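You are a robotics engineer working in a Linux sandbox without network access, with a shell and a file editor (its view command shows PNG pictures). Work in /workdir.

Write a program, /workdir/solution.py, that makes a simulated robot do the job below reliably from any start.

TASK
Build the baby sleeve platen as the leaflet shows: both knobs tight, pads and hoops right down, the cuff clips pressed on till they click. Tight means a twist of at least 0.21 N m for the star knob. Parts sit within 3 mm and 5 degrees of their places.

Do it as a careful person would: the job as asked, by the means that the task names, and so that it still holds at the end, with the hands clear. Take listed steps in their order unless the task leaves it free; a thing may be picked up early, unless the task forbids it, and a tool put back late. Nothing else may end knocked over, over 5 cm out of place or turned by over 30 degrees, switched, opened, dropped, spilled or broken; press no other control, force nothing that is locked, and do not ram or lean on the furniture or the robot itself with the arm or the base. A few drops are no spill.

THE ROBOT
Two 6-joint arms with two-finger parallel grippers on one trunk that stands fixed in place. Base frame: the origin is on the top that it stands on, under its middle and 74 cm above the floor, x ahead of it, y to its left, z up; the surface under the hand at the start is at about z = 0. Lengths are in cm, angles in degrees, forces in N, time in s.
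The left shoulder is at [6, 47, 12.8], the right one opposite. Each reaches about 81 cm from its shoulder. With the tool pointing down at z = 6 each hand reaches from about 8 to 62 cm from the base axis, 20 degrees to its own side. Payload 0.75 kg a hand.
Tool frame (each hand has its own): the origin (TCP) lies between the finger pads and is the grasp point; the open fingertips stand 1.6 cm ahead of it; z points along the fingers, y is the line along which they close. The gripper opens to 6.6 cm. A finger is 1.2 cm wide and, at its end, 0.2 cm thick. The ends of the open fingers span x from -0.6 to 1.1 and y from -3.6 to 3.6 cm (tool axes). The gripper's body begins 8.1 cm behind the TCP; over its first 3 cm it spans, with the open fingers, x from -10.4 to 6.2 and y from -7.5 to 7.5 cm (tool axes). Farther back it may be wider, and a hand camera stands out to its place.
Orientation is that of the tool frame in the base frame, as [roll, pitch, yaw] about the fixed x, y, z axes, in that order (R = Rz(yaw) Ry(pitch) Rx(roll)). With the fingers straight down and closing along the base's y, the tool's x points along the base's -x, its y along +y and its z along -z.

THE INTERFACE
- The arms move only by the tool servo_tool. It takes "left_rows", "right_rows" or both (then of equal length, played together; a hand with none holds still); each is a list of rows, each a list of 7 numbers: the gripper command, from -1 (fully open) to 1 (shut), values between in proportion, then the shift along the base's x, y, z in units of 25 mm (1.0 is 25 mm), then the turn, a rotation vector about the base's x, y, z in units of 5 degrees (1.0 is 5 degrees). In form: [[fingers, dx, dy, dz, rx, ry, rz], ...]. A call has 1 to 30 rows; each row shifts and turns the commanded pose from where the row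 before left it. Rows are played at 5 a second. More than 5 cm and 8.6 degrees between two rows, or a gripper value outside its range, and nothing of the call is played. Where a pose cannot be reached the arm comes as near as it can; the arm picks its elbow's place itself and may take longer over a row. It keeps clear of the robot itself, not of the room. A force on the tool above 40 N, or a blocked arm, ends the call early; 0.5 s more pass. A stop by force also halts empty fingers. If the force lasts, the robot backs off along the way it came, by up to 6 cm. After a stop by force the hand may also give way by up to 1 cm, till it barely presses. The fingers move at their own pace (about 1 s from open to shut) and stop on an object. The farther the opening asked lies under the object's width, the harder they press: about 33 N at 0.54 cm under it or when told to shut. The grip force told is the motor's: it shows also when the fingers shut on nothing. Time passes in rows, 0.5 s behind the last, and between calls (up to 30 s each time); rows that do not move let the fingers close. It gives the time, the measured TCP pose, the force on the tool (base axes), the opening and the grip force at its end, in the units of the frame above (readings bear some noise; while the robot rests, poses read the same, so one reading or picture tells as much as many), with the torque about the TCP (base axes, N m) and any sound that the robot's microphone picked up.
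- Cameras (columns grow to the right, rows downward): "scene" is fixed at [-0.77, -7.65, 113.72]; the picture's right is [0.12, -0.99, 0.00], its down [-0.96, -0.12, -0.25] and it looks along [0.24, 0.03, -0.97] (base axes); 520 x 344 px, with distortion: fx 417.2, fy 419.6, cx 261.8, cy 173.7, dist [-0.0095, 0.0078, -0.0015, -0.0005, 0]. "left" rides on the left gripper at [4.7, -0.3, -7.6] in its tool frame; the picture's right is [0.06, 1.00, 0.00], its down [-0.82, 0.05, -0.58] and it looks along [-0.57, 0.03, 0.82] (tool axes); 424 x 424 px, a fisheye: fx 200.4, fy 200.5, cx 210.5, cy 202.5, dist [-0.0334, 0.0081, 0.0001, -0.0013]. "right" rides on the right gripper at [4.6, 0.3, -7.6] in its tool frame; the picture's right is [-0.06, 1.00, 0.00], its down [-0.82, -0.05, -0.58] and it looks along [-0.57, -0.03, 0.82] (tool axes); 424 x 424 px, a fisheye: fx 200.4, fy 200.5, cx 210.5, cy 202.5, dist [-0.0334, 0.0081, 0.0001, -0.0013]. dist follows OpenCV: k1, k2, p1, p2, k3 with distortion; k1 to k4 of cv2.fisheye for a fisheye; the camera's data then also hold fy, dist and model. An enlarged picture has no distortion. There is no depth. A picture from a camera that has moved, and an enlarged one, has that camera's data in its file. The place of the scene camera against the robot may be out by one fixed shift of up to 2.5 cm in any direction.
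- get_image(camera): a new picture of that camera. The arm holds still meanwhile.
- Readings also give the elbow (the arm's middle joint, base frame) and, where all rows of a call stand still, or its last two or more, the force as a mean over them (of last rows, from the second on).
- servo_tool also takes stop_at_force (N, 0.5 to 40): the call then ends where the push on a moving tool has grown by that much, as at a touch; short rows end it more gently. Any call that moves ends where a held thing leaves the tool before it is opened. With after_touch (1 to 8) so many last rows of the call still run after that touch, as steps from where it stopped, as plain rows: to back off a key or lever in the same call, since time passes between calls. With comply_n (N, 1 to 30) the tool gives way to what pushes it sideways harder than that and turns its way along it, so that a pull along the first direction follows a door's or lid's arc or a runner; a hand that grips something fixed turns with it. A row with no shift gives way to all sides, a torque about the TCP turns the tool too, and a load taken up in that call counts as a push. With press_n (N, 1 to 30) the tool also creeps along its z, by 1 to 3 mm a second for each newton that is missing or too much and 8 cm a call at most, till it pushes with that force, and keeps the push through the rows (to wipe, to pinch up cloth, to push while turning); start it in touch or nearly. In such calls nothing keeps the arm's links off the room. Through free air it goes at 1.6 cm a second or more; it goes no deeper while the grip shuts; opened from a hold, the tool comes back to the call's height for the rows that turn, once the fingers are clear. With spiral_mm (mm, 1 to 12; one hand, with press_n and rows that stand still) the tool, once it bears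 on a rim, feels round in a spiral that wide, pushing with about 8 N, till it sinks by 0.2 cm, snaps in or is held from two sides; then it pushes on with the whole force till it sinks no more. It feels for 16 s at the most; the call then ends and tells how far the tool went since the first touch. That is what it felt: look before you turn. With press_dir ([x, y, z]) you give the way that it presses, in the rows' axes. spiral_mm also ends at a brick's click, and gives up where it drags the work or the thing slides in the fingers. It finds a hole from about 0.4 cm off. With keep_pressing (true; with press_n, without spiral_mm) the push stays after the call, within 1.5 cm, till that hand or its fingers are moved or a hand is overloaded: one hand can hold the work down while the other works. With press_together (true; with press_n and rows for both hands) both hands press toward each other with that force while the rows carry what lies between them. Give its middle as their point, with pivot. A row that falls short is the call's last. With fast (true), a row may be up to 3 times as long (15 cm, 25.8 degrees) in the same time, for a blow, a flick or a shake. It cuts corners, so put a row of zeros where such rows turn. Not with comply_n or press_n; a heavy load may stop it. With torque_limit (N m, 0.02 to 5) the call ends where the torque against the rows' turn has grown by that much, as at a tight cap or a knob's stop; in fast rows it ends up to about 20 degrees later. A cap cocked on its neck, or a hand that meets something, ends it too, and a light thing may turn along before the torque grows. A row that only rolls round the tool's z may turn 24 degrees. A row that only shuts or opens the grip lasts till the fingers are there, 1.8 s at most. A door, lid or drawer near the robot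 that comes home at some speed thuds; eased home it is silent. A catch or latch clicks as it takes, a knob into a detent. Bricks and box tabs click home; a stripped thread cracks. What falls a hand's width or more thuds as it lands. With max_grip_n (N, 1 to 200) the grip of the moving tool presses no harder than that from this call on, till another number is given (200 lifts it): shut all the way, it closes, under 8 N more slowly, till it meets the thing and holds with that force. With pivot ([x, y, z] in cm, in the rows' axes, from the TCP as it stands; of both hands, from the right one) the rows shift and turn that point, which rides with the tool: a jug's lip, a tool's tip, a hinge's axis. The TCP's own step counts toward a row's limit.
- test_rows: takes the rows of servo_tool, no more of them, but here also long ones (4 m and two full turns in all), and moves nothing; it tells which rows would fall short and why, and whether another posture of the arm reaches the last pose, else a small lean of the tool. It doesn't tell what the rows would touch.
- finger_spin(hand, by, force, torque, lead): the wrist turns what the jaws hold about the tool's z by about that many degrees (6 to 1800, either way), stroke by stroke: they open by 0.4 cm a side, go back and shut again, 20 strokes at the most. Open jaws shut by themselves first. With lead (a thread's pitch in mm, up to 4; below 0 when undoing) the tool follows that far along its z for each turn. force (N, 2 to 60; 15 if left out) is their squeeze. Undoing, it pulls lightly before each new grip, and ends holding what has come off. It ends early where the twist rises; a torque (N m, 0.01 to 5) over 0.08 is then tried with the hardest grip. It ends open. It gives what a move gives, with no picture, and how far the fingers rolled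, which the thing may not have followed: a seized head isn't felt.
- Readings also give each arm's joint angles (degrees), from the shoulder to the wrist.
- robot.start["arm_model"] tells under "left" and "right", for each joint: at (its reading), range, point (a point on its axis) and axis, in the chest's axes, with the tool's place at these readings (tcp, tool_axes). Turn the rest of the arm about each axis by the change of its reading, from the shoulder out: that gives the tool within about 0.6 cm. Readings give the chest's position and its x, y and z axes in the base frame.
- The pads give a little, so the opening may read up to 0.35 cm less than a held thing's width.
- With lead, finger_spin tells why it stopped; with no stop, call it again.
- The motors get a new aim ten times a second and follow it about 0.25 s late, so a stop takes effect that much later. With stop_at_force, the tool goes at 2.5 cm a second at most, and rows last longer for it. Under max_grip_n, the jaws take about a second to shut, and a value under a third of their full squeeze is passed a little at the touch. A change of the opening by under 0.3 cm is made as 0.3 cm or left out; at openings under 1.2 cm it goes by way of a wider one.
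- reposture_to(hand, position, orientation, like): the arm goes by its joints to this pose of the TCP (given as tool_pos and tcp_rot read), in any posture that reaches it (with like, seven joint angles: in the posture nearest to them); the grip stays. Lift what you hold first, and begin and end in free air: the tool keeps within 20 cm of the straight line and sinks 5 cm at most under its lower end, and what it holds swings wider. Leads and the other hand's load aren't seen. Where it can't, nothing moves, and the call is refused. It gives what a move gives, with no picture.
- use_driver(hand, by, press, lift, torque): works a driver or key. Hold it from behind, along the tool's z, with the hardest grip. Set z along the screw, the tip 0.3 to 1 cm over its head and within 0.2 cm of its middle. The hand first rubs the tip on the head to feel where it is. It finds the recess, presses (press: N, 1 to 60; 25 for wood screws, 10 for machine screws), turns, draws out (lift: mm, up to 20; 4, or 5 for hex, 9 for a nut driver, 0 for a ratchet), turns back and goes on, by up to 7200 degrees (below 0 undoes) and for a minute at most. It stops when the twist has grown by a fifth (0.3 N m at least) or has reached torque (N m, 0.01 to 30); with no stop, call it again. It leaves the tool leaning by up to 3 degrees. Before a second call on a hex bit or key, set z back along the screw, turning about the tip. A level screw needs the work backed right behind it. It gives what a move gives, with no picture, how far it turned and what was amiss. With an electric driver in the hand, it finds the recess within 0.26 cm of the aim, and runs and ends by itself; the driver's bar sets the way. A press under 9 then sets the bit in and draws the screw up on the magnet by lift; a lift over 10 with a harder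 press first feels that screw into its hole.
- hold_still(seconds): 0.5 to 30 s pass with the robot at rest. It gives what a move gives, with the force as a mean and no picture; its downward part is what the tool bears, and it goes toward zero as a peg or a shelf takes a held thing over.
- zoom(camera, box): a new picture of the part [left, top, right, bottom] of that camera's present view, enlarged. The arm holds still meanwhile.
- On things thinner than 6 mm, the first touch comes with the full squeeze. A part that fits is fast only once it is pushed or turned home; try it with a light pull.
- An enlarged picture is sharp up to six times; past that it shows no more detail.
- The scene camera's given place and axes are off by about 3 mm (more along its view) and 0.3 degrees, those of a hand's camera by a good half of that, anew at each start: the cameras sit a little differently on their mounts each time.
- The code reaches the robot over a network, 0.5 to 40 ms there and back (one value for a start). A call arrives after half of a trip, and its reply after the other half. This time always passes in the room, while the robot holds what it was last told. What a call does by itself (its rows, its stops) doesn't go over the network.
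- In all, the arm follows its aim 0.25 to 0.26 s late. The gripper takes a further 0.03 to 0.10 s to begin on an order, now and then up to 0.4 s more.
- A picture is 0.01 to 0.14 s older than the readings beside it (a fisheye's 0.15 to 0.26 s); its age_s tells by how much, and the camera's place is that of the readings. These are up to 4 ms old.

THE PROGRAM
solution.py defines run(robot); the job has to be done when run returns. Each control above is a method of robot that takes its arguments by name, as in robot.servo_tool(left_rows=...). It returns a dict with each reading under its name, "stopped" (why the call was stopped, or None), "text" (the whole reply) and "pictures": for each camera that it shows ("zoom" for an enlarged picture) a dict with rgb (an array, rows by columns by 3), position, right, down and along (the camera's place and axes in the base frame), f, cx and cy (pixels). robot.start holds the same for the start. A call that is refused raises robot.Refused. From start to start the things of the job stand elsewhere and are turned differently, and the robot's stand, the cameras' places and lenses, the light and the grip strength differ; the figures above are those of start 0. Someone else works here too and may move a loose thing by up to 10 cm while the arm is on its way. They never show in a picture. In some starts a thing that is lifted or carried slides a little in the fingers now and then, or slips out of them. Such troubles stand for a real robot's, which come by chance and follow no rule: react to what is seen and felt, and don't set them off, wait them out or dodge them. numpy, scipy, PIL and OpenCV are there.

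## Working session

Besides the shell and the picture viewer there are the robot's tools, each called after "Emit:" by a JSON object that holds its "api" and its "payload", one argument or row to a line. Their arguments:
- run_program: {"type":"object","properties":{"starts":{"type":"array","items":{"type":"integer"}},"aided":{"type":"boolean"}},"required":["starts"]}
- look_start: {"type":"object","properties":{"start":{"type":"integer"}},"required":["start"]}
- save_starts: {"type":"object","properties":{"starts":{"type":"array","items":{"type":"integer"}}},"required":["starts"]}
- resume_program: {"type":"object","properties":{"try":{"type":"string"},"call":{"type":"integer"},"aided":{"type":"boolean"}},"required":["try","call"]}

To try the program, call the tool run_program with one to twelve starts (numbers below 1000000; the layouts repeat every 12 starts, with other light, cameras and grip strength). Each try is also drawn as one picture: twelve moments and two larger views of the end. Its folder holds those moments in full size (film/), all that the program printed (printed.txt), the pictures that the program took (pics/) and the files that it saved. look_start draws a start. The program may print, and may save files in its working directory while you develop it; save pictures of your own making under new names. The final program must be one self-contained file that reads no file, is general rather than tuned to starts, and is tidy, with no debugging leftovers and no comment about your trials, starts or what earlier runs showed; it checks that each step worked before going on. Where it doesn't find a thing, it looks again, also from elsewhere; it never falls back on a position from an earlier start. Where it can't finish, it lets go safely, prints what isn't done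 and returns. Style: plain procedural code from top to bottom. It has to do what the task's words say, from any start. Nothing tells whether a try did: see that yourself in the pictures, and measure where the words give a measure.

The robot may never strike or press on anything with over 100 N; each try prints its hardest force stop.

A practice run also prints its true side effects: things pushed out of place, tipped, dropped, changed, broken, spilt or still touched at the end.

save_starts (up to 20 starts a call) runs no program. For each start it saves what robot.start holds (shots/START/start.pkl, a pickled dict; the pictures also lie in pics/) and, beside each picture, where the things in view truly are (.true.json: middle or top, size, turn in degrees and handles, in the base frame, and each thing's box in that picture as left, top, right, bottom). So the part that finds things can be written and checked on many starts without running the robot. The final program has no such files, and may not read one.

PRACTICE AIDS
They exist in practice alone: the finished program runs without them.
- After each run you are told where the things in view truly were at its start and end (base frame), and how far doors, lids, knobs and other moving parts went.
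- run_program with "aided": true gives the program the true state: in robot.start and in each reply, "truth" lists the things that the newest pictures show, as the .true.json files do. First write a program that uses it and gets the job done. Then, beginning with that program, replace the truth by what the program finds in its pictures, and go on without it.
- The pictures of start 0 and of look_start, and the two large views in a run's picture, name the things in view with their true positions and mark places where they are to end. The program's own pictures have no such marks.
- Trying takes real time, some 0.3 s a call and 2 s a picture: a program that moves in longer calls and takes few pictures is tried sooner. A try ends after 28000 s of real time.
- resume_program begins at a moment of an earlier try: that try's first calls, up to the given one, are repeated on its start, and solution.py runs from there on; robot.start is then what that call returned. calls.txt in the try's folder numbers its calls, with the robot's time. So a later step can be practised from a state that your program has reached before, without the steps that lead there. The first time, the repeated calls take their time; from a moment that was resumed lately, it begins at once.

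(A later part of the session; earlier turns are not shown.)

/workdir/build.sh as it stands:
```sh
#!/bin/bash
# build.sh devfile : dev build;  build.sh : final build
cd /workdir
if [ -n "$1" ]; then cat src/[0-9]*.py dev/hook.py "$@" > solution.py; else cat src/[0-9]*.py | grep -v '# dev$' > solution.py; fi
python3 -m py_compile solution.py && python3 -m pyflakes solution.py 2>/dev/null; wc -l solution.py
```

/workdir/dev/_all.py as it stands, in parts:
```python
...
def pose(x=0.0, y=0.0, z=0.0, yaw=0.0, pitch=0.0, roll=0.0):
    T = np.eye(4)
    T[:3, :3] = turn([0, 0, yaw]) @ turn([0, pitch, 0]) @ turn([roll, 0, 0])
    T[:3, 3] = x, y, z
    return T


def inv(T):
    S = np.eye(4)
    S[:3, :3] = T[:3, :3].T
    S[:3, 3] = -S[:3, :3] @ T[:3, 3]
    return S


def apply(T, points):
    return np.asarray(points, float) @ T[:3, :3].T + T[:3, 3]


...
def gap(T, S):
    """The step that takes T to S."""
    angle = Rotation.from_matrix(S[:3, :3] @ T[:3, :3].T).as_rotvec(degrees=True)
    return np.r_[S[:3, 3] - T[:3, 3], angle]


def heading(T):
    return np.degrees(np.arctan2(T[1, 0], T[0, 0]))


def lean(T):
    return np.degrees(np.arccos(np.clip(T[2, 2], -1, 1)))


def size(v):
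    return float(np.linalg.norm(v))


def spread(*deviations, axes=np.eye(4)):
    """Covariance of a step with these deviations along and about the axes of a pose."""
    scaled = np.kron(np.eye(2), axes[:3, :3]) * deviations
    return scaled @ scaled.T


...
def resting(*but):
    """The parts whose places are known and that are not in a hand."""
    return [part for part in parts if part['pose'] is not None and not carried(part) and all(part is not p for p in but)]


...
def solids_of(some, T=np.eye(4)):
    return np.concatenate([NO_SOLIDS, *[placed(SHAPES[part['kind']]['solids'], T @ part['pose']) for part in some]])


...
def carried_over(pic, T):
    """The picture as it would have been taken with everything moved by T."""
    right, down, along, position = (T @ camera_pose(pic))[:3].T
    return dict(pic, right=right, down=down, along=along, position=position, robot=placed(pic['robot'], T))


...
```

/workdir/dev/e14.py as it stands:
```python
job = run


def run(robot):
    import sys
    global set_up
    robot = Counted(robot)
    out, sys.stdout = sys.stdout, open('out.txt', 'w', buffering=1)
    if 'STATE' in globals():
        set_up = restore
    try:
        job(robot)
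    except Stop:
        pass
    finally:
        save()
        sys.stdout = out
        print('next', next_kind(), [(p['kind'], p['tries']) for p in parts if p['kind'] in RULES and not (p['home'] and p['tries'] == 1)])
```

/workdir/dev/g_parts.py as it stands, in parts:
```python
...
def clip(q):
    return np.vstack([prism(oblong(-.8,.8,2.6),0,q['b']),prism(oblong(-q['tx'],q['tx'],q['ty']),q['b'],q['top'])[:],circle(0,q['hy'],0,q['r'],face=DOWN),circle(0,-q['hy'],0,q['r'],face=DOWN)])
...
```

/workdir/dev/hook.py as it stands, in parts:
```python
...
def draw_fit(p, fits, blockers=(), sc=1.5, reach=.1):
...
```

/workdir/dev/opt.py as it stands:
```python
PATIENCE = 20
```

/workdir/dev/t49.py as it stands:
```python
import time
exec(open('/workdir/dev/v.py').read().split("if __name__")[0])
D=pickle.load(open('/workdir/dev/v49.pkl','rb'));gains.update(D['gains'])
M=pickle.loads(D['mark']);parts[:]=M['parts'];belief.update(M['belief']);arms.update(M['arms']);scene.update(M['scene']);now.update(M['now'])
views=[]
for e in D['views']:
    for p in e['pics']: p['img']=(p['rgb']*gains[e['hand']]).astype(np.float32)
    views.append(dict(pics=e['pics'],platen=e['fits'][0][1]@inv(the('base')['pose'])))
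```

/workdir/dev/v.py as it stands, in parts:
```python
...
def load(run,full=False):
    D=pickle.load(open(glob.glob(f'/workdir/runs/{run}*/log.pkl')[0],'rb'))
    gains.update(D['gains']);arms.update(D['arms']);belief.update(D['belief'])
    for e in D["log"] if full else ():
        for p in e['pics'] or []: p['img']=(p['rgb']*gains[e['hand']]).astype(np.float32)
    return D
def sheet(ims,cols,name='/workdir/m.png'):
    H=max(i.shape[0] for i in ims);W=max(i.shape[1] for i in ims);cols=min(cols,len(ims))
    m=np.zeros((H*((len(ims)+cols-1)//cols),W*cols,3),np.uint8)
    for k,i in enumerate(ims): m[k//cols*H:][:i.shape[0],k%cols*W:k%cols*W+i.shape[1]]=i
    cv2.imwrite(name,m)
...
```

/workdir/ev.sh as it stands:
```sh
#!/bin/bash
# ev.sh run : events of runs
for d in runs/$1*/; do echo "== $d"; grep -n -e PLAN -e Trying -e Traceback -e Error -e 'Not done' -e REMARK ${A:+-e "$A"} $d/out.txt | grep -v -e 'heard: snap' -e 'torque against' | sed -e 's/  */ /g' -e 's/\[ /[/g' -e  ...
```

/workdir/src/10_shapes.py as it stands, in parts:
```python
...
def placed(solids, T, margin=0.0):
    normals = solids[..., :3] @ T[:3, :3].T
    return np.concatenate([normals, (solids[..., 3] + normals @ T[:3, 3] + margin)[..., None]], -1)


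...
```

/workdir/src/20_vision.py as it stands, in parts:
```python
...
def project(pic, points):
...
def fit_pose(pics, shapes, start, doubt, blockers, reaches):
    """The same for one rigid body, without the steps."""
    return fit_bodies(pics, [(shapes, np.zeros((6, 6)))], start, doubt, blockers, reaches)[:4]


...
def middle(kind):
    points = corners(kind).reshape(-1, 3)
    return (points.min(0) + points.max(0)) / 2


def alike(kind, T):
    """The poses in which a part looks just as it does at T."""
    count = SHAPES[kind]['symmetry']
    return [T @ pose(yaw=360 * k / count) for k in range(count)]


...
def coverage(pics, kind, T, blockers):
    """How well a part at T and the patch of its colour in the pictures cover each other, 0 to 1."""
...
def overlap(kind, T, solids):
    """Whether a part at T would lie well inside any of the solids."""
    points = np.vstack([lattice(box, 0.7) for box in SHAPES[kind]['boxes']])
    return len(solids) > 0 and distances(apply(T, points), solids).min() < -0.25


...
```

```bash
cd /workdir; cat dev/v.py | head -30; cat > dev/j49.py <<'E'
exec(open('/workdir/dev/t49.py').read())
F=pickle.load(open('/workdir/dev/f49.pkl','rb'))
print(type(F), len(F), [len(f) for f in F])
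pics=[carried_over(p,inv(v['platen'])) for v in views for p in v['pics']]
print(len(pics))
taken=solids_of(resting())
c=sorted([f for g in F for f in g],key=lambda f:-f[0])
uniq=[]
for m,k,T in c:
    if all(min(size(gap(S,U)[:3])/1.0+size(gap(S,U)[3:])/12 for S in alike(k,T))>1 for _,U in uniq): uniq.append((m,T))
print(len(c),len(uniq))
t=time.time();out=[]
for m,T in uniq:
    S,_,share,count=fit_pose(pics,[('hoop',pose())],T,spread(1.2,1.2,.8,8,8,10),taken,(1.6,.9,.5,.25,.15))
    out.append((share,count,coverage(pics,'hoop',S,taken),m,apply(S,middle('hoop')).round(1),round(heading(S)),round(lean(S)),overlap('hoop',S,placed(taken,pose(),-.3))))
print(time.time()-t)
for o in sorted(out,key=lambda o:-o[0])[:25]: print([round(x,2) if isinstance(x,float) else x for x in o])
E
timeout 550 python3 dev/j49.py
```

```text
# usage: v.py run rec[:pic] ...   -> m.png
import sys,glob,pickle
exec(''.join(open(f).read() for f in sorted(glob.glob('/workdir/src/[0-9]*.py')))+open('/workdir/dev/hook.py').read())
def load(run,full=False):
    D=pickle.load(open(glob.glob(f'/workdir/runs/{run}*/log.pkl')[0],'rb'))
    gains.update(D['gains']);arms.update(D['arms']);belief.update(D['belief'])
    for e in D["log"] if full else ():
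        for p in e['pics'] or []: p['img']=(p['rgb']*gains[e['hand']]).astype(np.float32)
    return D
def sheet(ims,cols,name='/workdir/m.png'):
    H=max(i.shape[0] for i in ims);W=max(i.shape[1] for i in ims);cols=min(cols,len(ims))
    m=np.zeros((H*((len(ims)+cols-1)//cols),W*cols,3),np.uint8)
    for k,i in enumerate(ims): m[k//cols*H:][:i.shape[0],k%cols*W:k%cols*W+i.shape[1]]=i
    cv2.imwrite(name,m)
if __name__=='__main__':
    D=load(sys.argv[1]);ims=[];sc=1.2;cols=3;raw=False
    for a in sys.argv[2:]:
        if a[0]=='s': sc=float(a[1:]);continue
        if a[0]=='c': cols=int(a[1:]);continue
        if a=='raw': raw=not raw;continue
        n,*k=a.split(':');e=D['log'][int(n)]
        for j,p in enumerate(e['pics']):
            if k and str(j) not in k[0]: continue
            p['img']=(p['rgb']*gains[e['hand']]).astype(np.float32);im=draw_fit(p,[] if raw else e['fits'],e['blockers'],sc);cv2.putText(im,f"{n}:{j} {e['what']}",(4,14),0,.5,(255,255,255));ims.append(im)
    sheet(ims,cols)
<class 'list'> 10 [7, 1, 1, 4, 2, 1, 3, 4, 3, 0]
10
26 17
6.926244020462036
[0.78, 331, np.float32(0.2582543), np.float32(0.6200712), array([34.9, -5.7,  1.6]), 89, 66, np.False_]
[0.66, 134, np.float32(0.33881006), np.float32(0.71058834), array([ 38.2, -16.3,   1.3]), 21, 83, np.False_]
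[0.62, 1041, np.float32(0.6027045), np.float32(0.8380195), array([32. , -8. ,  4.9]), 89, 18, np.False_]
[0.62, 442, np.float32(0.4308869), np.float32(0.7773647), array([ 36.4, -15.7,   2.4]), 22, 49, np.False_]
[0.58, 980, np.float32(0.5937604), np.float32(0.8297763), array([32. , -6.9,  4.8]), 89, 17, np.False_]
[0.58, 978, np.float32(0.60331535), np.float32(0.7881086), array([32. , -7.9,  4.8]), 89, 17, np.False_]
[0.57, 126, np.float32(0.3336302), np.float32(0.77136236), array([ 35.6, -17.4,   1.4]), 21, 83, np.False_]
[0.53, 898, np.float32(0.6167817), np.float32(0.7676808), array([32.4, -8. ,  4.6]), 89, 16, np.False_]
[0.52, 879, np.float32(0.61766106), np.float32(0.7084034), array([32.4, -8.1,  4.6]), 89, 16, np.False_]
[0.5, 902, np.float32(0.57439286), np.float32(0.80794215), array([32. , -6.6,  5.9]), 89, 1, np.False_]
[0.48, 456, np.float32(0.4847911), np.float32(0.72090656), array([ 36.7, -15.3,   3.3]), 22, 44, np.False_]
[0.48, 203, np.float32(0.21931626), np.float32(0.71560115), array([ 35.9, -14.9,   2.1]), 22, 68, np.False_]
[0.47, 664, np.float32(0.7047917), np.float32(0.8948389), array([32.2, -1.2,  4.3]), 87, 6, np.True_]
[0.45, 747, np.float32(0.6906398), np.float32(0.91296047), array([23.9, -6.3,  6.6]), 88, 5, np.False_]
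[0.43, 596, np.float32(0.80987436), np.float32(0.8656563), array([23.6, -6.9,  5.1]), 89, 5, np.False_]
[0.19, 187, np.float32(0.26206237), np.float32(0.7699526), array([ 41.8, -12.1,   2.7]), 27, 13, np.False_]
[0.09, 99, np.float32(0.11623563), np.float32(0.73572075), array([ 41.9, -14.6,   1.7]), 32, 6, np.False_]
```

```bash
cd /workdir; sed -n '/^def likeness/,/^def sample/p' src/20_vision.py; cat > dev/j49b.py <<'E'
exec(open('/workdir/dev/t49.py').read())
pics=[carried_over(p,inv(v['platen'])) for v in views for p in v['pics']]
taken=solids_of(resting())
ims=[]
best=[]
for roll_ in (59,-59,121,-121):
    T=pose(36.6,-15.6,2.8,20,0,roll_)@pose(*-middle('hoop'))
    S,_,share,count=fit_pose(pics,[('hoop',pose())],T,spread(1.2,1.2,.8,8,8,10),taken,(1.6,.9,.5,.25,.15))
    print(roll_,share,count,coverage(pics,'hoop',S,taken),apply(S,middle('hoop')).round(1),round(heading(S)),round(lean(S)))
    best.append((count,S))
S=max(best,key=lambda b:b[0])[1]
for p in pics:
    im=draw_fit(p,[([('hoop',pose())],S)],taken,3,.15)
    c=project(p,apply(S,middle('hoop')))*3
    im=cv2.copyMakeBorder(im,300,300,300,300,0)
    x,y=np.clip(c,0,1270).astype(int)+300
    ims.append(im[y-190:y+190,x-190:x+190])
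sheet(ims,4)
E
timeout 550 python3 dev/j49b.py
```

```text
def likeness(rgb, colour):
    """How much white-balanced pixels look like the named colour, 0 to 1."""
    logs = np.log(np.maximum(rgb, 0) + 4)
    a, b = logs[..., 0] - logs[..., 1], logs[..., 2] - logs[..., 1]
    if colour == 'blue':
        return ramp(b, 0.12, 0.28) * ramp(a, 0.2, 0.0)
    if colour == 'red':
        return ramp(a, 0.25, 0.55) * ramp(b, -0.9, -0.6)
    if colour == 'green':
        return ramp(b, -0.18, -0.38) * ramp(a, -0.15, -0.3)
    if colour == 'yellow':
        return ramp(b, -0.45, -0.85) * ramp(a, -0.3, -0.12) * ramp(a, 0.6, 0.4)
    if colour == 'any':
        return 1 - likeness(rgb, 'teal')
    if colour == 'teal':
        return ramp(a, -0.2, -0.33) * ramp(np.abs(b), 0.28, 0.15)
    neutral = ramp(a, -0.32, -0.15) * ramp(a, 0.4, 0.22) * ramp(np.abs(b), 0.36, 0.22)
    if colour == 'black':
        return np.maximum(neutral * np.maximum(ramp(rgb[..., 1], 105, 80), 0.6 * ramp(rgb[..., 1], 200, 160)), ramp(rgb.max(-1), 65, 50))
    return neutral * ramp(rgb[..., 1], 62, 85)


def balanced(pic, gains, robot=()):
    """The picture with a white-balanced copy of its pixels, and the robot's solids in its way."""
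    return dict(pic, img=(pic['rgb'] * gains).astype(np.float32), robot=np.reshape(robot, (-1, 6, 4)))


def white_gains(rgb):
    table = table_colour(rgb)
    return np.ones(3) if table is None else np.array([0.64, 1.0, 1.0]) * table[1] / table


def sample(img, uv):
59 0.5271317829457365 272 0.6096831 [ 36.6 -15.6   4. ] 21 57
-59 0.2859603789836348 332 0.29186353 [ 36.7 -14.8   2.6] 21 69
121 0.0 0 0.16975279 [ 36.6 -15.6   2.8] 20 121
-121 0.7532467532467533 232 0.50638056 [ 36.4 -17.2   2.3] 18 128
```

View /workdir/m.png

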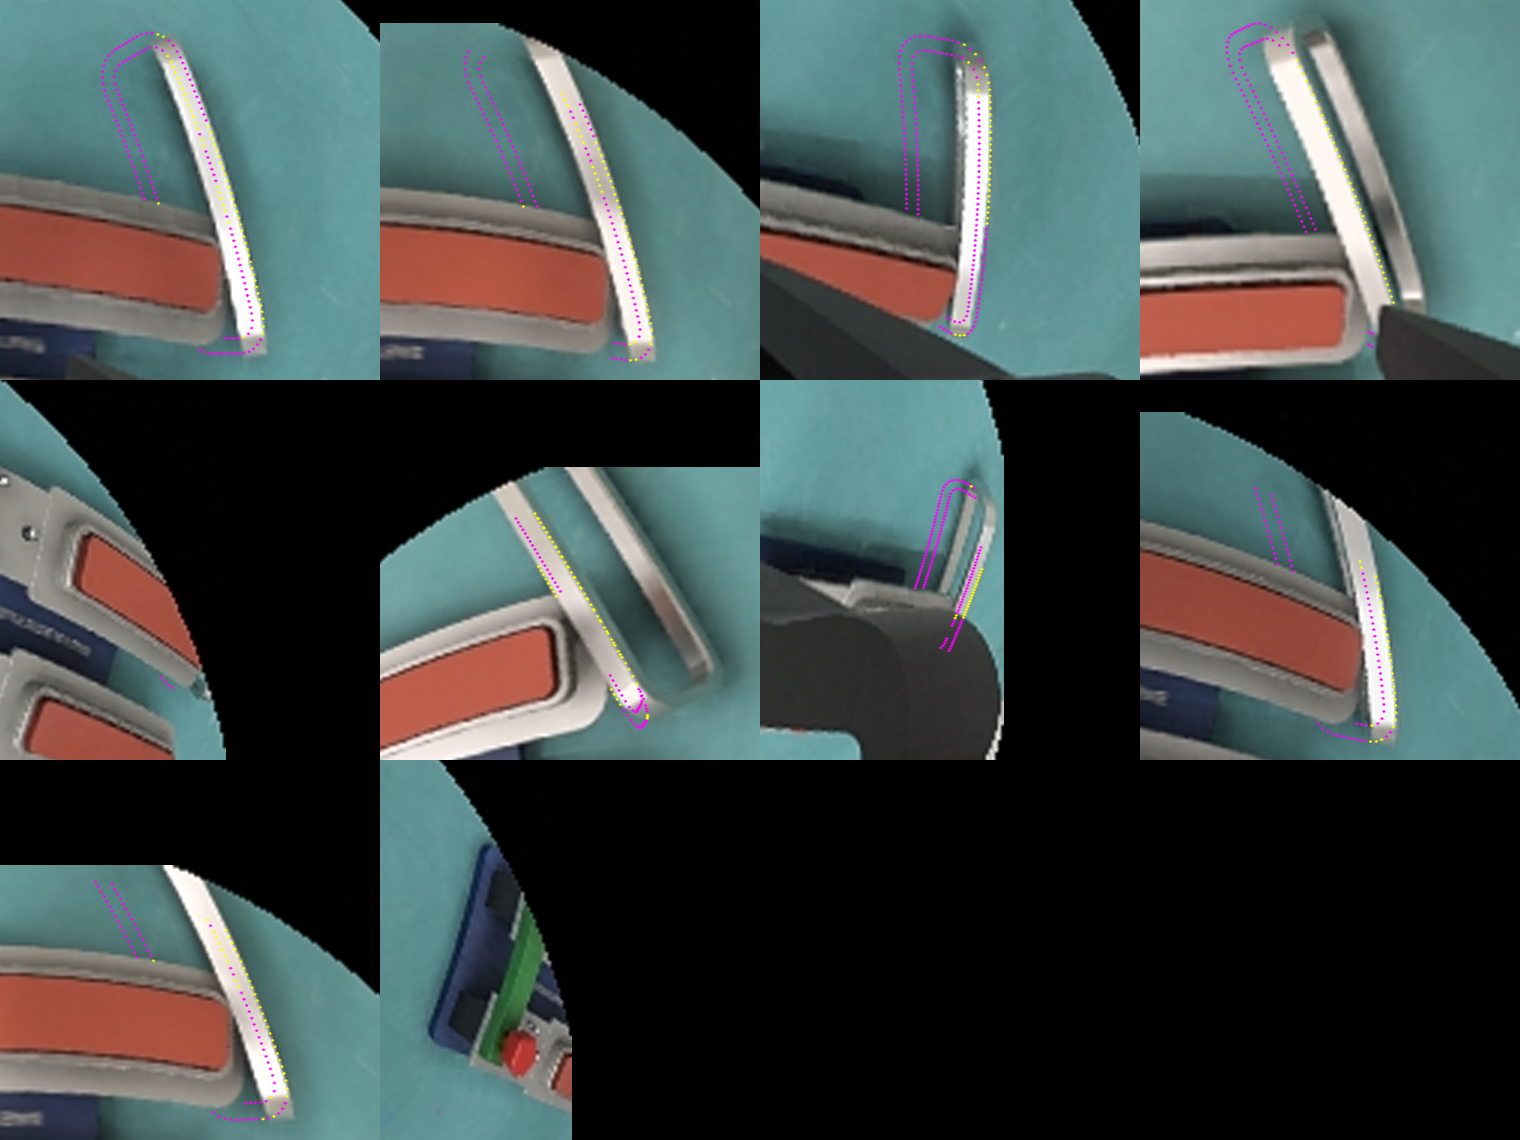

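```bash
cd /workdir; cp -r src dev/src_ctx11; echo "PATIENCE = 10" > dev/opt.py; ./build.sh dev/opt.py dev/e14.py
```

```text
2655 solution.py
```

Emit:
{"api": "run_program", "payload": {
  "starts": [60,64,66,67]
}}

```text
start 60: the program ran to its end; ended at 2402 s after 1586 calls; force stops 0; side effects: none; picture: runs/050_start60/film.png
truly, at the start (base frame, cm): platen base middle [20.5, -1.9, 3.2], turned 94.0 degrees; bed riser middle [28.1, 26.2, 1.5], turned -87.0 degrees; sleeve bed middle [18.5, 25.5, 0.8], turned -81.0 degrees; bed pad middle [44.2, 3.2, 0.5], turned -171.0 degrees; small hoop middle [44.4, 30.7, 0.7], turned 171.0 degrees; bed riser middle [1.6, -26.8, 1.5], turned -70.0 degrees; sleeve bed middle [23.1, -33.6, 0.8], turned -85.0 degrees; bed pad middle [34.9, -15.5, 0.5], turned -100.0 degrees; small hoop middle [38.7, -35.5, 0.7], turned 175.0 degrees; bridge bar middle [42.7, -18.2, 0.5], turned -180.0 degrees; cuff clip middle [34.6, 42.1, 0.8], turned -172.0 degrees; star knob middle [46.5, 46.5, 1.2], turned -146.0 degrees; cuff clip middle [38.8, -48.4, 0.8], turned -112.0 degrees; star knob middle [44.9, -48.5, 1.2], turned -3.0 degrees; leaflet middle [65.3, -0.6, 13.3], turned -87.0 degrees
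truly, at the end (base frame, cm): platen base middle [27.7, -2.5, 3.2], turned 84.0 degrees; bed riser middle [32.2, -2.8, 2.5], turned 84.0 degrees; sleeve bed middle [31.7, -6.2, 4.8], turned 84.0 degrees; bed pad middle [22.5, -9.8, 5.7], turned 84.0 degrees; small hoop middle [22.4, -9.7, 5.1], turned 84.0 degrees; sleeve bed middle [22.9, -5.4, 4.8], turned 84.0 degrees; bed pad middle [31.3, -10.6, 5.7], turned -96.0 degrees; small hoop middle [31.3, -10.6, 5.1], turned -96.0 degrees; bridge bar middle [28.5, 5.7, 4.9], turned 84.0 degrees; cuff clip middle [32.6, 1.6, 5.8], turned 83.0 degrees; star knob middle [24.1, 6.2, 6.5], turned -148.0 degrees; cuff clip middle [23.7, 2.5, 5.8], turned 84.0 degrees; star knob middle [33.0, 5.2, 6.5], turned 68.0 degrees
next None [('hoop', 2)]

start 64: the program ran to its end; ended at 2488 s after 1727 calls; force stops 0; side effects: none; picture: runs/050_start64/film.png
truly, at the start (base frame, cm): platen base middle [23.4, 5.0, 3.2], turned -86.0 degrees; bed riser middle [46.5, 32.6, 1.5], turned -106.0 degrees; sleeve bed middle [3.3, 22.7, 0.8], turned 114.0 degrees; bed pad middle [48.6, 12.5, 0.5], turned -97.0 degrees; small hoop middle [29.4, 34.6, 0.7], turned -102.0 degrees; bed riser middle [29.2, -22.9, 1.5], turned -85.0 degrees; sleeve bed middle [9.3, -28.1, 0.8], turned -52.0 degrees; bed pad middle [45.6, -15.2, 0.5], turned 86.0 degrees; small hoop middle [36.1, -20.9, 0.7], turned -91.0 degrees; bridge bar middle [38.5, 16.5, 0.5], turned -178.0 degrees; cuff clip middle [25.2, 48.1, 0.8], turned 64.0 degrees; star knob middle [41.7, 46.6, 1.2], turned 174.0 degrees; cuff clip middle [25.2, -41.6, 0.8], turned 157.0 degrees; star knob middle [60.3, -28.0, 1.2], turned -18.0 degrees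; leaflet middle [65.1, 3.5, 13.3], turned -92.0 degrees
truly, at the end (base frame, cm): platen base middle [24.5, 4.7, 3.2], turned -92.0 degrees; bed riser middle [20.1, 4.5, 2.5], turned -92.0 degrees; sleeve bed middle [20.2, 8.2, 4.8], turned -92.0 degrees; bed pad middle [20.3, 12.6, 5.7], turned -92.0 degrees; small hoop middle [20.4, 12.5, 5.1], turned -92.0 degrees; bed riser middle [29.0, 4.2, 2.5], turned -92.0 degrees; sleeve bed middle [29.1, 7.8, 4.8], turned -92.0 degrees; bed pad middle [29.3, 12.2, 5.7], turned 88.0 degrees; small hoop middle [29.3, 12.2, 5.1], turned -92.0 degrees; bridge bar middle [24.3, -3.6, 4.9], turned 88.0 degrees; cuff clip middle [28.8, -0.1, 5.8], turned -92.0 degrees; star knob middle [19.7, -3.4, 6.5], turned 36.0 degrees; cuff clip middle [19.9, 0.3, 5.8], turned -92.0 degrees; star knob middle [28.7, -3.7, 6.5], turned 178.0 degrees
next None []

start 66: the program ran to its end; ended at 2819 s after 1791 calls; force stops 1, the hardest at 42 N; side effects: none; picture: runs/050_start66/film.png
truly, at the start (base frame, cm): platen base middle [21.4, -6.2, 3.2], turned 2.0 degrees; bed riser middle [22.7, 9.1, 1.5], turned -152.0 degrees; sleeve bed middle [10.6, 29.5, 0.8], turned 156.0 degrees; bed pad middle [39.4, 8.0, 0.5], turned -84.0 degrees; small hoop middle [45.7, 25.1, 0.7], turned 170.0 degrees; bed riser middle [29.8, -26.8, 1.5], turned -90.0 degrees; sleeve bed middle [12.2, -29.9, 0.8], turned 175.0 degrees; bed pad middle [45.4, -17.4, 0.5], turned 7.0 degrees; small hoop middle [39.2, -32.5, 0.7], turned 68.0 degrees; bridge bar middle [41.5, -8.8, 0.5], turned -116.0 degrees; cuff clip middle [32.2, 43.6, 0.8], turned 17.0 degrees; star knob middle [32.6, 32.2, 1.2], turned -65.0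 degrees; cuff clip middle [28.2, -40.5, 0.8], turned -71.0 degrees; star knob middle [35.4, -45.4, 1.2], turned 59.0 degrees; folded teal shirt middle [36.2, 89.7, 6.5], turned -90.0 degrees
truly, at the end (base frame, cm): platen base middle [27.2, -15.8, 3.2], turned 8.0 degrees; bed riser middle [26.7, -11.2, 2.5], turned 8.0 degrees; sleeve bed middle [23.2, -11.8, 4.8], turned 8.0 degrees; bed pad middle [18.9, -12.4, 5.7], turned 8.0 degrees; small hoop middle [18.8, -12.5, 5.1], turned 8.0 degrees; bed riser middle [28.1, -20.1, 2.5], turned 8.0 degrees; sleeve bed middle [24.5, -20.8, 4.8], turned 9.0 degrees; bed pad middle [20.2, -21.5, 5.7], turned 9.0 degrees; small hoop middle [20.2, -21.4, 5.1], turned -171.0 degrees; bridge bar middle [35.3, -14.5, 4.9], turned -172.0 degrees; cuff clip middle [31.0, -10.7, 5.8], turned 8.0 degrees; star knob middle [34.7, -10.1, 6.5], turned -87.0 degrees; cuff clip middle [32.3, -19.6, 5.8], turned -172.0 degrees; star knob middle [36.0, -19.0, 6.5], turned -3.0 degrees
next None []

start 67: the program ran to its end; ended at 2708 s after 1732 calls; force stops 0; side effects: none; picture: runs/050_start67/film.png
truly, at the start (base frame, cm): platen base middle [19.6, 2.0, 3.2], turned 122.0 degrees; bed riser middle [7.0, 26.5, 1.5], turned 112.0 degrees; sleeve bed middle [22.9, 31.8, 0.8], turned -93.0 degrees; bed pad middle [42.9, 14.0, 0.5], turned -87.0 degrees; small hoop middle [38.7, 33.7, 0.7], turned -146.0 degrees; bed riser middle [44.5, -25.6, 1.5], turned -83.0 degrees; sleeve bed middle [13.5, -27.3, 0.8], turned -51.0 degrees; bed pad middle [36.1, -5.4, 0.5], turned -90.0 degrees; small hoop middle [33.3, -23.3, 0.7], turned -91.0 degrees; bridge bar middle [44.6, -7.4, 0.5], turned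 -22.0 degrees; cuff clip middle [47.2, 51.3, 0.8], turned -61.0 degrees; star knob middle [34.4, 49.3, 1.2], turned -142.0 degrees; cuff clip middle [27.8, -41.4, 0.8], turned 177.0 degrees; star knob middle [46.1, -41.4, 1.2], turned 158.0 degrees; folded teal shirt middle [36.2, 99.7, 6.5], turned -90.0 degrees; folded teal shirt middle [37.4, 98.8, 3.9], turned -89.0 degrees
truly, at the end (base frame, cm): platen base middle [26.1, 5.9, 3.2], turned 113.0 degrees; bed riser middle [30.0, 7.9, 2.5], turned 113.0 degrees; sleeve bed middle [31.5, 4.5, 4.8], turned 113.0 degrees; bed pad middle [33.2, 0.5, 5.7], turned 113.0 degrees; small hoop middle [33.2, 0.5, 5.1], turned -67.0 degrees; bed riser middle [21.8, 4.4, 2.5], turned 113.0 degrees; sleeve bed middle [23.2, 1.1, 4.8], turned 113.0 degrees; bed pad middle [24.9, -2.9, 5.7], turned -67.0 degrees; small hoop middle [24.9, -3.0, 5.1], turned -67.0 degrees; bridge bar middle [22.8, 13.5, 4.9], turned -67.0 degrees; cuff clip middle [28.4, 11.8, 5.8], turned -67.0 degrees; star knob middle [27.0, 15.3, 6.5], turned -115.0 degrees; cuff clip middle [20.1, 8.4, 5.8], turned -67.0 degrees; star knob middle [18.7, 11.8, 6.5], turned -120.0 degrees
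next None []
```

```bash
cd /workdir; W=100 ./ev.sh 050; grep -h -e twists runs/050*/out.txt | cut -c1-200; ls runs/050_start60; cat runs/050_start60/printed.txt | head
```

```text
== runs/050_start60/
114:pad R 0 >[30. -48. 0.] 13.7 t 93.6; 161:base R rake [26.2 -3.6 0. ] 10.1 t 152.6; 207:riser R rake [4.7 -25.3 0. ] 8.9 t 227.2; 255:riser L 7 t272.6; 367:riser R 9 t401.8; 477:bed R 7 t511.7; 573:bed L 9 t598.6; 671:bar R 8 t695.7; 771:knob L 0 t792.0; 883: REMARK L [-66. 21. 90. -1. 66. -93.] [-0.4 0.9 0.5 0.8 0.2 -24.3] stopped in row 6 (left hand):; 
918:knob R 12 >[15. 12. 0.] 22.1 t 1151.4; 970:knob L 0 t1201.6; 1082: REMARK L [-57. 31. 75. -0. 73. -94.] [-0.5 0.8 0.7 1. 0. -28.1] stopped in row 7 (left hand): ; 
1123:pad R 0 t1604.5; 1212:pad L 8 t1679.0; 1301:hoop R 7 t1764.4; 1391:hoop L 9 t1855.7; 1479:hoop R ('fasten', 5) [0. 0. 0.] 1.6 t 1964.4; 1539:clip R 23 >[27. -48. 0.] 15.3 t 2004.8; 1586:clip R 0 t2055.7; 1679:clip L 29 >[27. 34.8 0.8] 25.2 t 2180.6; 1726:clip L 23 >[27. 36. 0.] 14.4 t 2234.0; 1774:clip L 0 t2275.8; 
== runs/050_start64/
113:bed L rake [11.7 28.2 0. ] 15.8 t 92.5; 140:Trying again: the hand can't get to the bed; 
143:bed L rake [11.9 27.8 0. ] 16.9 t 117.5; 191:bed L rake [14.3 31.8 0. ] 9.7 t 160.8; 237:bed R rake [13.8 -24.3 0. ] 7.6 t 205.5; 279:bed R rake [17.1 -21.9 0. ] 4.8 t 247.4; 322:riser R 7 t290.1; 353: REMARK R [44. -2. 119. -2. 62. 128.] [-0. 8.2 6.1 -0.1 -13.3 1.1] stopped in row 6 (right hand); 
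354:Trying again: stopped in row 6 (R hand): the held thing L the tool; the commanded pose is now th; 
364:riser R 0 t326.8; 477:riser L 2 t450.6; 590:bed L 0 t560.2; 687:bed R 1 t643.4; 786:bar L 7 t750.3; 889:knob R 11 >[33. -45. 0.] 15.3 t 886.7; 937:knob R 0 t931.9; 1040: REMARK R [63. 31. 74. -1. 76. 140.] [0.7 -0.4 2.6 -1.5 -2.4 -261.1] stopped in row 24 (right h; 
1081:knob L 6 >[39. 0. 0.] 18.9 t 1309.2; 1138:knob R 0 t1356.5; 1245: REMARK R [73. 25. 84. -0. 73. 144.] [1. -0.6 2.5 -2.1 -2.4 -266.5] stopped in row 25 (right ha; 
1280:pad L 7 t1682.2; 1372:pad R 4 t1761.1; 1465:hoop L 7 t1844.5; 1554:hoop R 4 t1965.5; 1646:clip L 23 >[27. 36. 0.] 14.3 t 2098.8; 1695:clip L 3 t2153.4; 1814:clip R 27 >[27. -46.2 0.8] 27.6 t 2281.6; 1861:clip R 23 >[27. -45. 0.] 17.1 t 2331.5; 1908:clip R 0 t2372.8; 1943: REMARK R [39. 2. 103. -3. 75. 41.] [-36.2 -28.5 34.6 0.8 -8. -129.3] heard: thud | stopped in ; 
1944:Trying again: stopped in row 14 (R hand): the held thing L the tool; the commanded pose is now ; 
1953:clip R 3 t2404.9; 
== runs/050_start66/
200:riser R 0 >[24. -48. 0.] 12.3 t 180.4; 252:bar R 0 >[48. -48. 0.] 15.9 t 250.1; 298:pad R 0 >[48. -36. 0.] 14.6 t 313.3; 347:base R rake [26.8 -17.8 0. ] 9.4 t 388.2; 399:riser R 0 t459.0; 512:riser R 7 t570.2; 622:bed R 0 t675.8; 722:bed L 8 >[21. 0. 0.] 15.9 t 764.4; 767:bed R 0 t809.7; 866:bar R 0 t944.0; 964:knob R 0 t1061.0; 1069: REMARK R [44. 16. 97. -1. 68. 5.] [-0.4 -0.5 2.3 1.2 -2.1 -124.6] stopped in row 27 (right han; 
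1110:knob L 0 >[27. 0. 0.] 15.3 t 1436.4; 1161:knob R 0 t1484.0; 1267: REMARK R [53. 27. 81. -1. 74. 17.] [-0.3 -0.6 2.9 1.2 -2.5 -137.3] stopped in row 28 (right ha; 
1314:pad R 0 t1895.3; 1405:pad R 4 t1982.6; 1494:hoop R 0 t2104.6; 1513: REMARK R [23. 12. 115. 0. 51. 129.] [0.2 0.7 0.1 -0.1 -0.2 0.3] stopped in row 3 (right hand):; 
1514:Trying again: stopped in row 3 (R hand): the force on the tool passed its limit at 42 N ; 
1517:hoop R 7 t2125.8; 1610:hoop L 7 >[27. 3. 0.] 15.6 t 2210.6; 1659:hoop R 7 t2261.1; 1751:clip R 23 >[27. -48. 0.] 13.5 t 2356.1; 1800:clip R 0 t2408.5; 1893:clip L 23 >[27. 0. 0.] 16.2 t 2521.5; 1945:clip R 3 t2574.3; 
== runs/050_start67/
113:pad R 0 >[24. -27. 0.] 14.2 t 91.2; 160:base L rake [24. 4.8 0. ] 10.0 t 149.0; 208:riser L rake [9.1 26.8 0. ] 6.9 t 219.9; 253:bed R rake [15.5 -25.6 0. ] 6.2 t 264.7; 298:riser L 16 t311.7; 411:riser R 2 t461.9; 520:bed L 0 t571.7; 621:bed R 0 t680.9; 657: REMARK R [66. 57. 18. -1. 110. 119.] [-1.4 -70. 111.3 0.1 -44.6 -167.6] right : row 24 (row 24:; 
726:bar R 2 >[42. -3. 0.] 23.2 t 799.8; 775:bar L 1 t836.6; 872:knob L 0 t930.9; 978: REMARK L [-57. 10. 106. 0. 64. 164.] [0.7 -0.1 1.4 -1.2 -1.1 -287.7] stopped in row 29 (left ha; 
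1013:knob R 7 >[42. 0. 0.] 27.7 t 1275.7; 1048: REMARK R [2. -3. 74. 1. 110. 36.] [-0.6 27.9 7.6 11.5 -18.3 -2.2] heard: thud | stopped in row; 
1049:Trying again: stopped in row 8 (R hand): the held thing L the tool; the commanded pose is now t; 
1058:knob R 29 >[14.3 -25.2 1.2] 34.9 t 1310.1; 1105:knob L 26 >[24. 36. 0.] 22.8 t 1379.4; 1154:knob L 0 t1437.0; 1260: REMARK L [-71. 9. 108. 0. 63. 155.] [0.8 0. 1.2 -1.4 -0.9 -277.3] stopped in row 28 (left hand; 
1295:pad R 0 t1763.8; 1413:pad L 7 t1921.6; 1507:hoop R 0 t2039.2; 1596:hoop L 0 t2125.6; 1689:clip L 23 >[27. 36. 0.] 14.6 t 2241.6; 1736:clip L 0 t2290.9; 1852:clip R 13 >[26. -45.6 0.8] 28.1 t 2440.3; 1899:clip R 23 >[27. -45. 0.] 17.5 t 2481.7; 1945:clip R 2 t2522.7; 
  twists [0, 0, 0.18, 0.25, 0.27, 0.26, 0.25, 0.28, 0.25, 0.33, 0.3, 0.31, 0.29, 0.3, 0.36, 0.33, 0.32, 0.35, 0.37, 0.37] 0.363
  twists [0, 0, 0.09, 0.18, 0.2, 0.16, 0.14, 0.2, 0.15, 0.17, 0.19, 0.17, 0.2, 0.23, 0.19, 0.21, 0.22, 0.23, 0.19, 0.23, 0.24, 0.24, 0.2, 0.28, 0.23, 0.3] 0.27
  twists [0, 0, 0.24, 0.21, 0.25, 0.17, 0.2, 0.25, 0.3, 0.28, 0.33, 0.32, 0.3, 0.34, 0.23, 0.39, 0.38, 0.37] 0.38
  twists [0, 0, 0.2, 0.21, 0.22, 0.25, 0.19, 0.25, 0.22, 0.21, 0.26, 0.29, 0.27, 0.24, 0.32, 0.26, 0.35, 0.28, 0.33, 0.38, 0.36, 0.28, 0.35, 0.3, 0.33, 0.32] 0.357
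  twists [0, 0, 0.22, 0.29, 0.29, 0.23, 0.26, 0.3, 0.29, 0.3, 0.33, 0.34, 0.4, 0.4] 0.38
  twists [0, 0, 0.19, 0.22, 0.21, 0.18, 0.22, 0.25, 0.28, 0.21, 0.26, 0.29, 0.28, 0.28, 0.27, 0.26, 0.34, 0.31, 0.28, 0.33, 0.36, 0.38, 0.41] 0.383
  twists [0, 0, 0.16, 0.14, 0.21, 0.16, 0.17, 0.17, 0.19, 0.21, 0.21, 0.2, 0.23, 0.2, 0.2, 0.16, 0.22, 0.24, 0.26, 0.26, 0.16, 0.31, 0.25, 0.3, 0.31, 0.3] 0.303
  twists [0, 0, 0.08, 0.26, 0.29, 0.29, 0.31, 0.34, 0.32, 0.34, 0.42] 0.36
  twists [0, 0, 0.17, 0.18, 0.2, 0.17, 0.24, 0.19, 0.19, 0.09, 0.23, 0.21, 0.23, 0.3, 0.35, 0.26, 0.29, 0.27, 0.25, 0.31, 0.31, 0.26, 0.37, 0.36, 0.32, 0.36] 0.35
  twists [0, 0, 0.13, 0.35, 0.34, 0.32, 0.32, 0.34, 0.31, 0.33, 0.33, 0.31, 0.3, 0.33, 0.3, 0.25, 0.29, 0.29, 0.29, 0.23, 0.26, 0.26, 0.24, 0.19, 0.21, 0.19] 0.337
  twists [0, 0, 0.27, 0.33, 0.35, 0.37, 0.4] 0.373
  twists [0, 0, 0.12, 0.2, 0.2, 0.23, 0.24, 0.24, 0.24, 0.26, 0.24, 0.24, 0.29, 0.32, 0.27, 0.35, 0.32, 0.31, 0.32, 0.3, 0.36, 0.44] 0.367
  twists [0, 0, 0.1, 0.19, 0.24, 0.26, 0.26, 0.27, 0.26, 0.26, 0.28, 0.31, 0.29, 0.29, 0.33, 0.31, 0.33, 0.34, 0.38, 0.43] 0.383
calls.txt
film
film.png
log.pkl
out.txt
pics
printed.txt
solution.py
next None [('hoop', 2)]
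```

View /workdir/runs/050_start60/film.png

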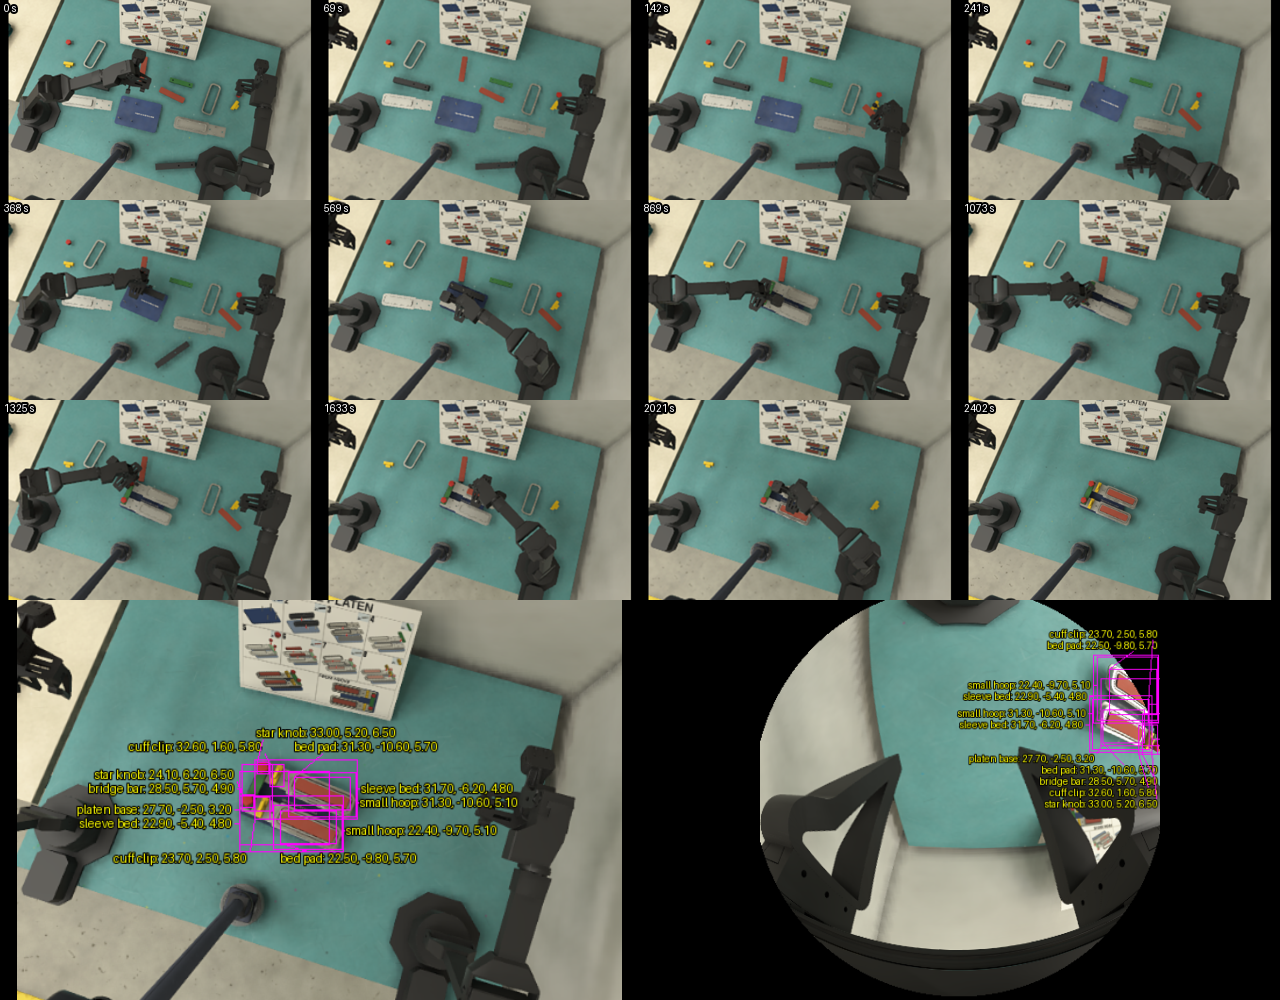

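```bash
cd /workdir; sed -n 1494,1520p runs/050_start66/out.txt | cut -c1-260; echo; sed -n 113,143p runs/050_start64/out.txt | cut -c1-200; echo; sed -n 1455,1480p runs/050_start60/out.txt | cut -c1-200; sed -n 650,660p runs/050_start67/out.txt | cut -c1-420
```

```text
PLAN hoop right 0 True [-7.8 -4.5  4.4] 2.6 t 2104.6
  travel right [ 23.   5. 109.   1.  66. 130.] ways 2 room 2.9 2.5
  orient platen [0.06 0.12 0.46 1.83 0.13 0.84] 0.78 273 sd [0.04 0.03 0.07 0.45 0.2  0.17] [np.float64(-0.4), np.float64(1.0)]
    [rec 393 t=2113 cpu=222]
    surprise 11.0
  orient loose [-0.05 -0.01  0.02  0.08 -0.12  0.22] 0.8 270 sd [0.01 0.02 0.03 0.46 0.36 0.08] []
    [rec 394 t=2113 cpu=222]
    surprise 0.5
  measure hoop [ 0.01 -0.01  0.03  0.23 -0.1   0.13] 0.96 388 [0.96, 0.83, 0.79, 0.7, 0.7]
    [rec 395 t=2113 cpu=222]
    steered [ 0.   -0.03 -0.13] [ 0.2 -0.2 -0.1]
  orient platen [-0.12  0.15  0.29 -0.35  0.09  0.11] 0.94 64 sd [0.63 0.17 0.4  1.88 1.65 1.02] [np.float64(-0.4), np.float64(1.0)]
    [rec 396 t=2118 cpu=222]
    surprise 6.7
  orient loose [ 0.02 -0.1  -0.04  0.24  0.81  0.24] 0.87 280 sd [0.01 0.01 0.01 0.23 0.29 0.06] []
    [rec 397 t=2118 cpu=222]
    surprise 3.4
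  measure hoop [-0.   -0.01  0.01  0.22  0.37  0.02] 0.98 347 [0.98]
    [rec 398 t=2118 cpu=222]
   REMARK right [ 23.  12. 115.   0.  51. 129.] [ 0.2  0.7  0.1 -0.1 -0.2  0.3] stopped in row 3 (right hand): the force on the tool passed its limit at 42 N (the readings are from after the stop); the commanded pose is now the measured one
Trying again: stopped in row 3 (right hand): the force on the tool passed its limit at 42 N (the readings are from after the stop); the commanded pose is now the measured one
  MARK 39 hoop call 1351
  plan hoop [50.  50.   3.   2.6]
PLAN hoop right 7 True [-7.8 -4.5  4.4] 2.6 t 2125.8
  travel right [ 24.   6. 108.   0.  66. -50.] ways 1 room 4.9 2.5
  orient platen [ 0.2  -0.16 -0.2  -0.43 -0.76 -0.46] 0.64 251 sd [0.02 0.05 0.05 0.3  0.19 0.21] [np.float64(-0.4), np.float64(0.5)]
    [rec 399 t=2135 cpu=224]

PLAN bed left rake None [11.7 28.2  0. ] 15.8 t 92.5
  travel right [  0. -20. 100.   0. 100.   0.] ways 1 room 4.1 2.5
  travel left [-73.  -8. 136. -50.  56. -69.] ways 1 room 6.9 2.5
  orient platen [-0.09 -0.21 -0.06 -0.13 -0.18  0.  ] 0.59 29 sd [0.44 0.12 0.6  1.91 1.88 0.65] []
    [rec 17 t=106 cpu=43]
  orient loose [-0.05 -0.06 -0.03  0.1  -0.07  0.11] 0.98 231 sd [0.02 0.04 0.07 0.52 0.48 0.11] []
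    [rec 18 t=106 cpu=43]
    surprise 0.2
  measure bed [ 0.    0.03 -0.02 -0.05 -0.11 -0.02] 0.98 385 [0.98, 0.86, 0.85, 0.84, 0.77]
    [rec 19 t=106 cpu=43]
    steered [ 0.09 -0.07 -0.12] [-0.4 -0.8  0. ]
  orient platen [0. 0. 0. 0. 0. 0.] 0.0 0 sd [0.7 0.7 0.7 2.  2.  2. ] []
    [rec 20 t=111 cpu=43]
  orient loose [ 0.04  0.02 -0.04 -0.13  0.35  0.03] 0.91 133 sd [0.28 0.64 0.05 0.48 0.38 0.16] []
    [rec 21 t=111 cpu=44]
    surprise 0.7
  measure bed [-0.08  0.21 -0.01 -0.34  0.23 -0.09] 0.93 199 [0.93]
    [rec 22 t=111 cpu=44]
    steered [-0.01  0.02  0.01] [-0.1 -0.   0.2]
  orient platen [0. 0. 0. 0. 0. 0.] 0.0 0 sd [0.7 0.7 0.7 2.  2.  2. ] []
    [rec 23 t=114 cpu=44]
  orient loose [ 0.05  0.03 -0.05 -0.23 -0.05 -0.13] 0.81 111 sd [0.28 0.64 0.05 0.38 0.34 0.13] []
    [rec 24 t=114 cpu=44]
    surprise 0.5
  measure bed [ 0.28 -0.63 -0.   -0.22  0.19 -0.01] 0.91 162 [0.91]
    [rec 25 t=114 cpu=44]
  closed in [-0.3   0.78 -0.06 -0.08 -0.13  0.13]
Trying again: the hand can't get to the bed
  MARK 1 riser call 66
  site 5.6
PLAN bed left rake None [11.9 27.8  0. ] 16.9 t 117.5

  orient platen [-0.    0.01  0.07 -0.03  0.38  0.46] 0.73 999 sd [0.02 0.01 0.01 0.09 0.11 0.14] [np.float64(-0.9), np.float64(-0.2)]
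    [rec 395 t=1961 cpu=175]
    surprise 1.6
  orient loose [0. 0. 0. 0. 0. 0.] 0.0 0 sd [0.7 0.7 0.7 2.  2.  2. ] []
    [rec 396 t=1961 cpu=175]
    [rec 397 t=1961 cpu=175]
  support 11 [ 0.05 -0.    0.01 -0.1   0.14  0.18] 0.79 1101 [0.03 0.01 0.02 0.08 0.11 0.12]
    [rec 398 t=1961 cpu=175]
  support 1 [-0.03  0.    0.   -0.04  0.   -0.15] 0.82 219 [0.01 0.01 0.03 0.16 0.2  0.06]
  travel left [ -67.   45.   44.   -7.   76. -151.] ways 1 room 3.4 2.5
  orient platen [ 0.03 -0.06  0.04  0.22 -0.07 -0.02] 0.74 1122 sd [0.01 0.01 0.01 0.08 0.1  0.09] [np.float64(-0.7), np.float64(-0.1)]
    [rec 399 t=1964 cpu=176]
    surprise 0.7
  orient loose [0. 0. 0. 0. 0. 0.] 0.0 0 sd [0.7 0.7 0.7 2.  2.  2. ] []
    [rec 400 t=1964 cpu=176]
    [rec 401 t=1964 cpu=176]
  support 11 [ 0.03 -0.03  0.02  0.09  0.15  0.13] 0.73 1281 [0.02 0.01 0.01 0.06 0.09 0.08]
    [rec 402 t=1964 cpu=176]
  support 1 [-0.04  0.02 -0.01 -0.07 -0.09 -0.2 ] 0.74 303 [0.01 0.02 0.03 0.16 0.17 0.05]
  measure hoop [-0.01 -0.01  0.1  -0.15 -1.83 -0.2 ] 0.61 617 [0.61]
    [rec 403 t=1964 cpu=176]
  state [[-0.02, -0.04, 0.33], [-0.01, 0.01, -0.12]] [-0.2 -1.8 -0.2]
  state [[-0.02, -0.04, 0.33], [-0.01, 0.01, -0.12]] [-0.2 -1.8 -0.2]
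  MARK 39 hoop call 1318
PLAN hoop right ('fasten', 5) None [0. 0. 0.] 1.6 t 1964.4
  travel left [  0. -20. 100.   0. 100.   0.] ways 1 room 3.8 2.5
  closed in [ 0.   -0.02 -0.03 -0.04 -0.12  0.18]
  width 3.98 33.2
  load bed [-0.02 -0.01 -0.06 -0.25 -0.18  0.15] 0.87 389 
    [rec 163 t=703 cpu=137]
  MARK 15 bed held call 491
  view (array([4.4, 5.1]), np.float64(0.08))
  travel right [ 66.  51.  29.  -0. 102. 129.] ways 1 room 3.3 2.5
   REMARK right [ 66.  57.  18.  -1. 110. 119.] [  -1.4  -70.   111.3    0.1  -44.6 -167.6] right hand out of reach, approached as far as the arm can: row 24 (row 24: the arm is stretched; short by 0.7 cm and 6.0 degrees)
  orient platen [ 0.08  0.02  0.08 -0.78  0.84 -0.21] 0.73 166 sd [0.05 0.06 0.05 0.62 0.27 0.29] [np.float64(0.4)]
    [rec 164 t=710 cpu=137]
    surprise 5.7
```

```bash
cd /workdir; sed -n 1343,1356p runs/050_start66/calls.txt | cut -c1-600; python3 dev/v.py 050_start66 398:0 399:0 s1.5
```

```text
1343 2115.4 s servo_tool
1344 2116.2 s servo_tool
1345 2116.9 s servo_tool
1346 2117.9 s hold_still
1347 2117.9 s get_image
1348 2118.0 s zoom
1349 2119.9 s servo_tool
1350 2121.1 s servo_tool
1351 2122.2 s servo_tool
1352 2123.1 s servo_tool
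1353 2124.9 s servo_tool
1354 2125.8 s servo_tool
1355 2127.6 s servo_tool
1356 2133.6 s servo_tool
```

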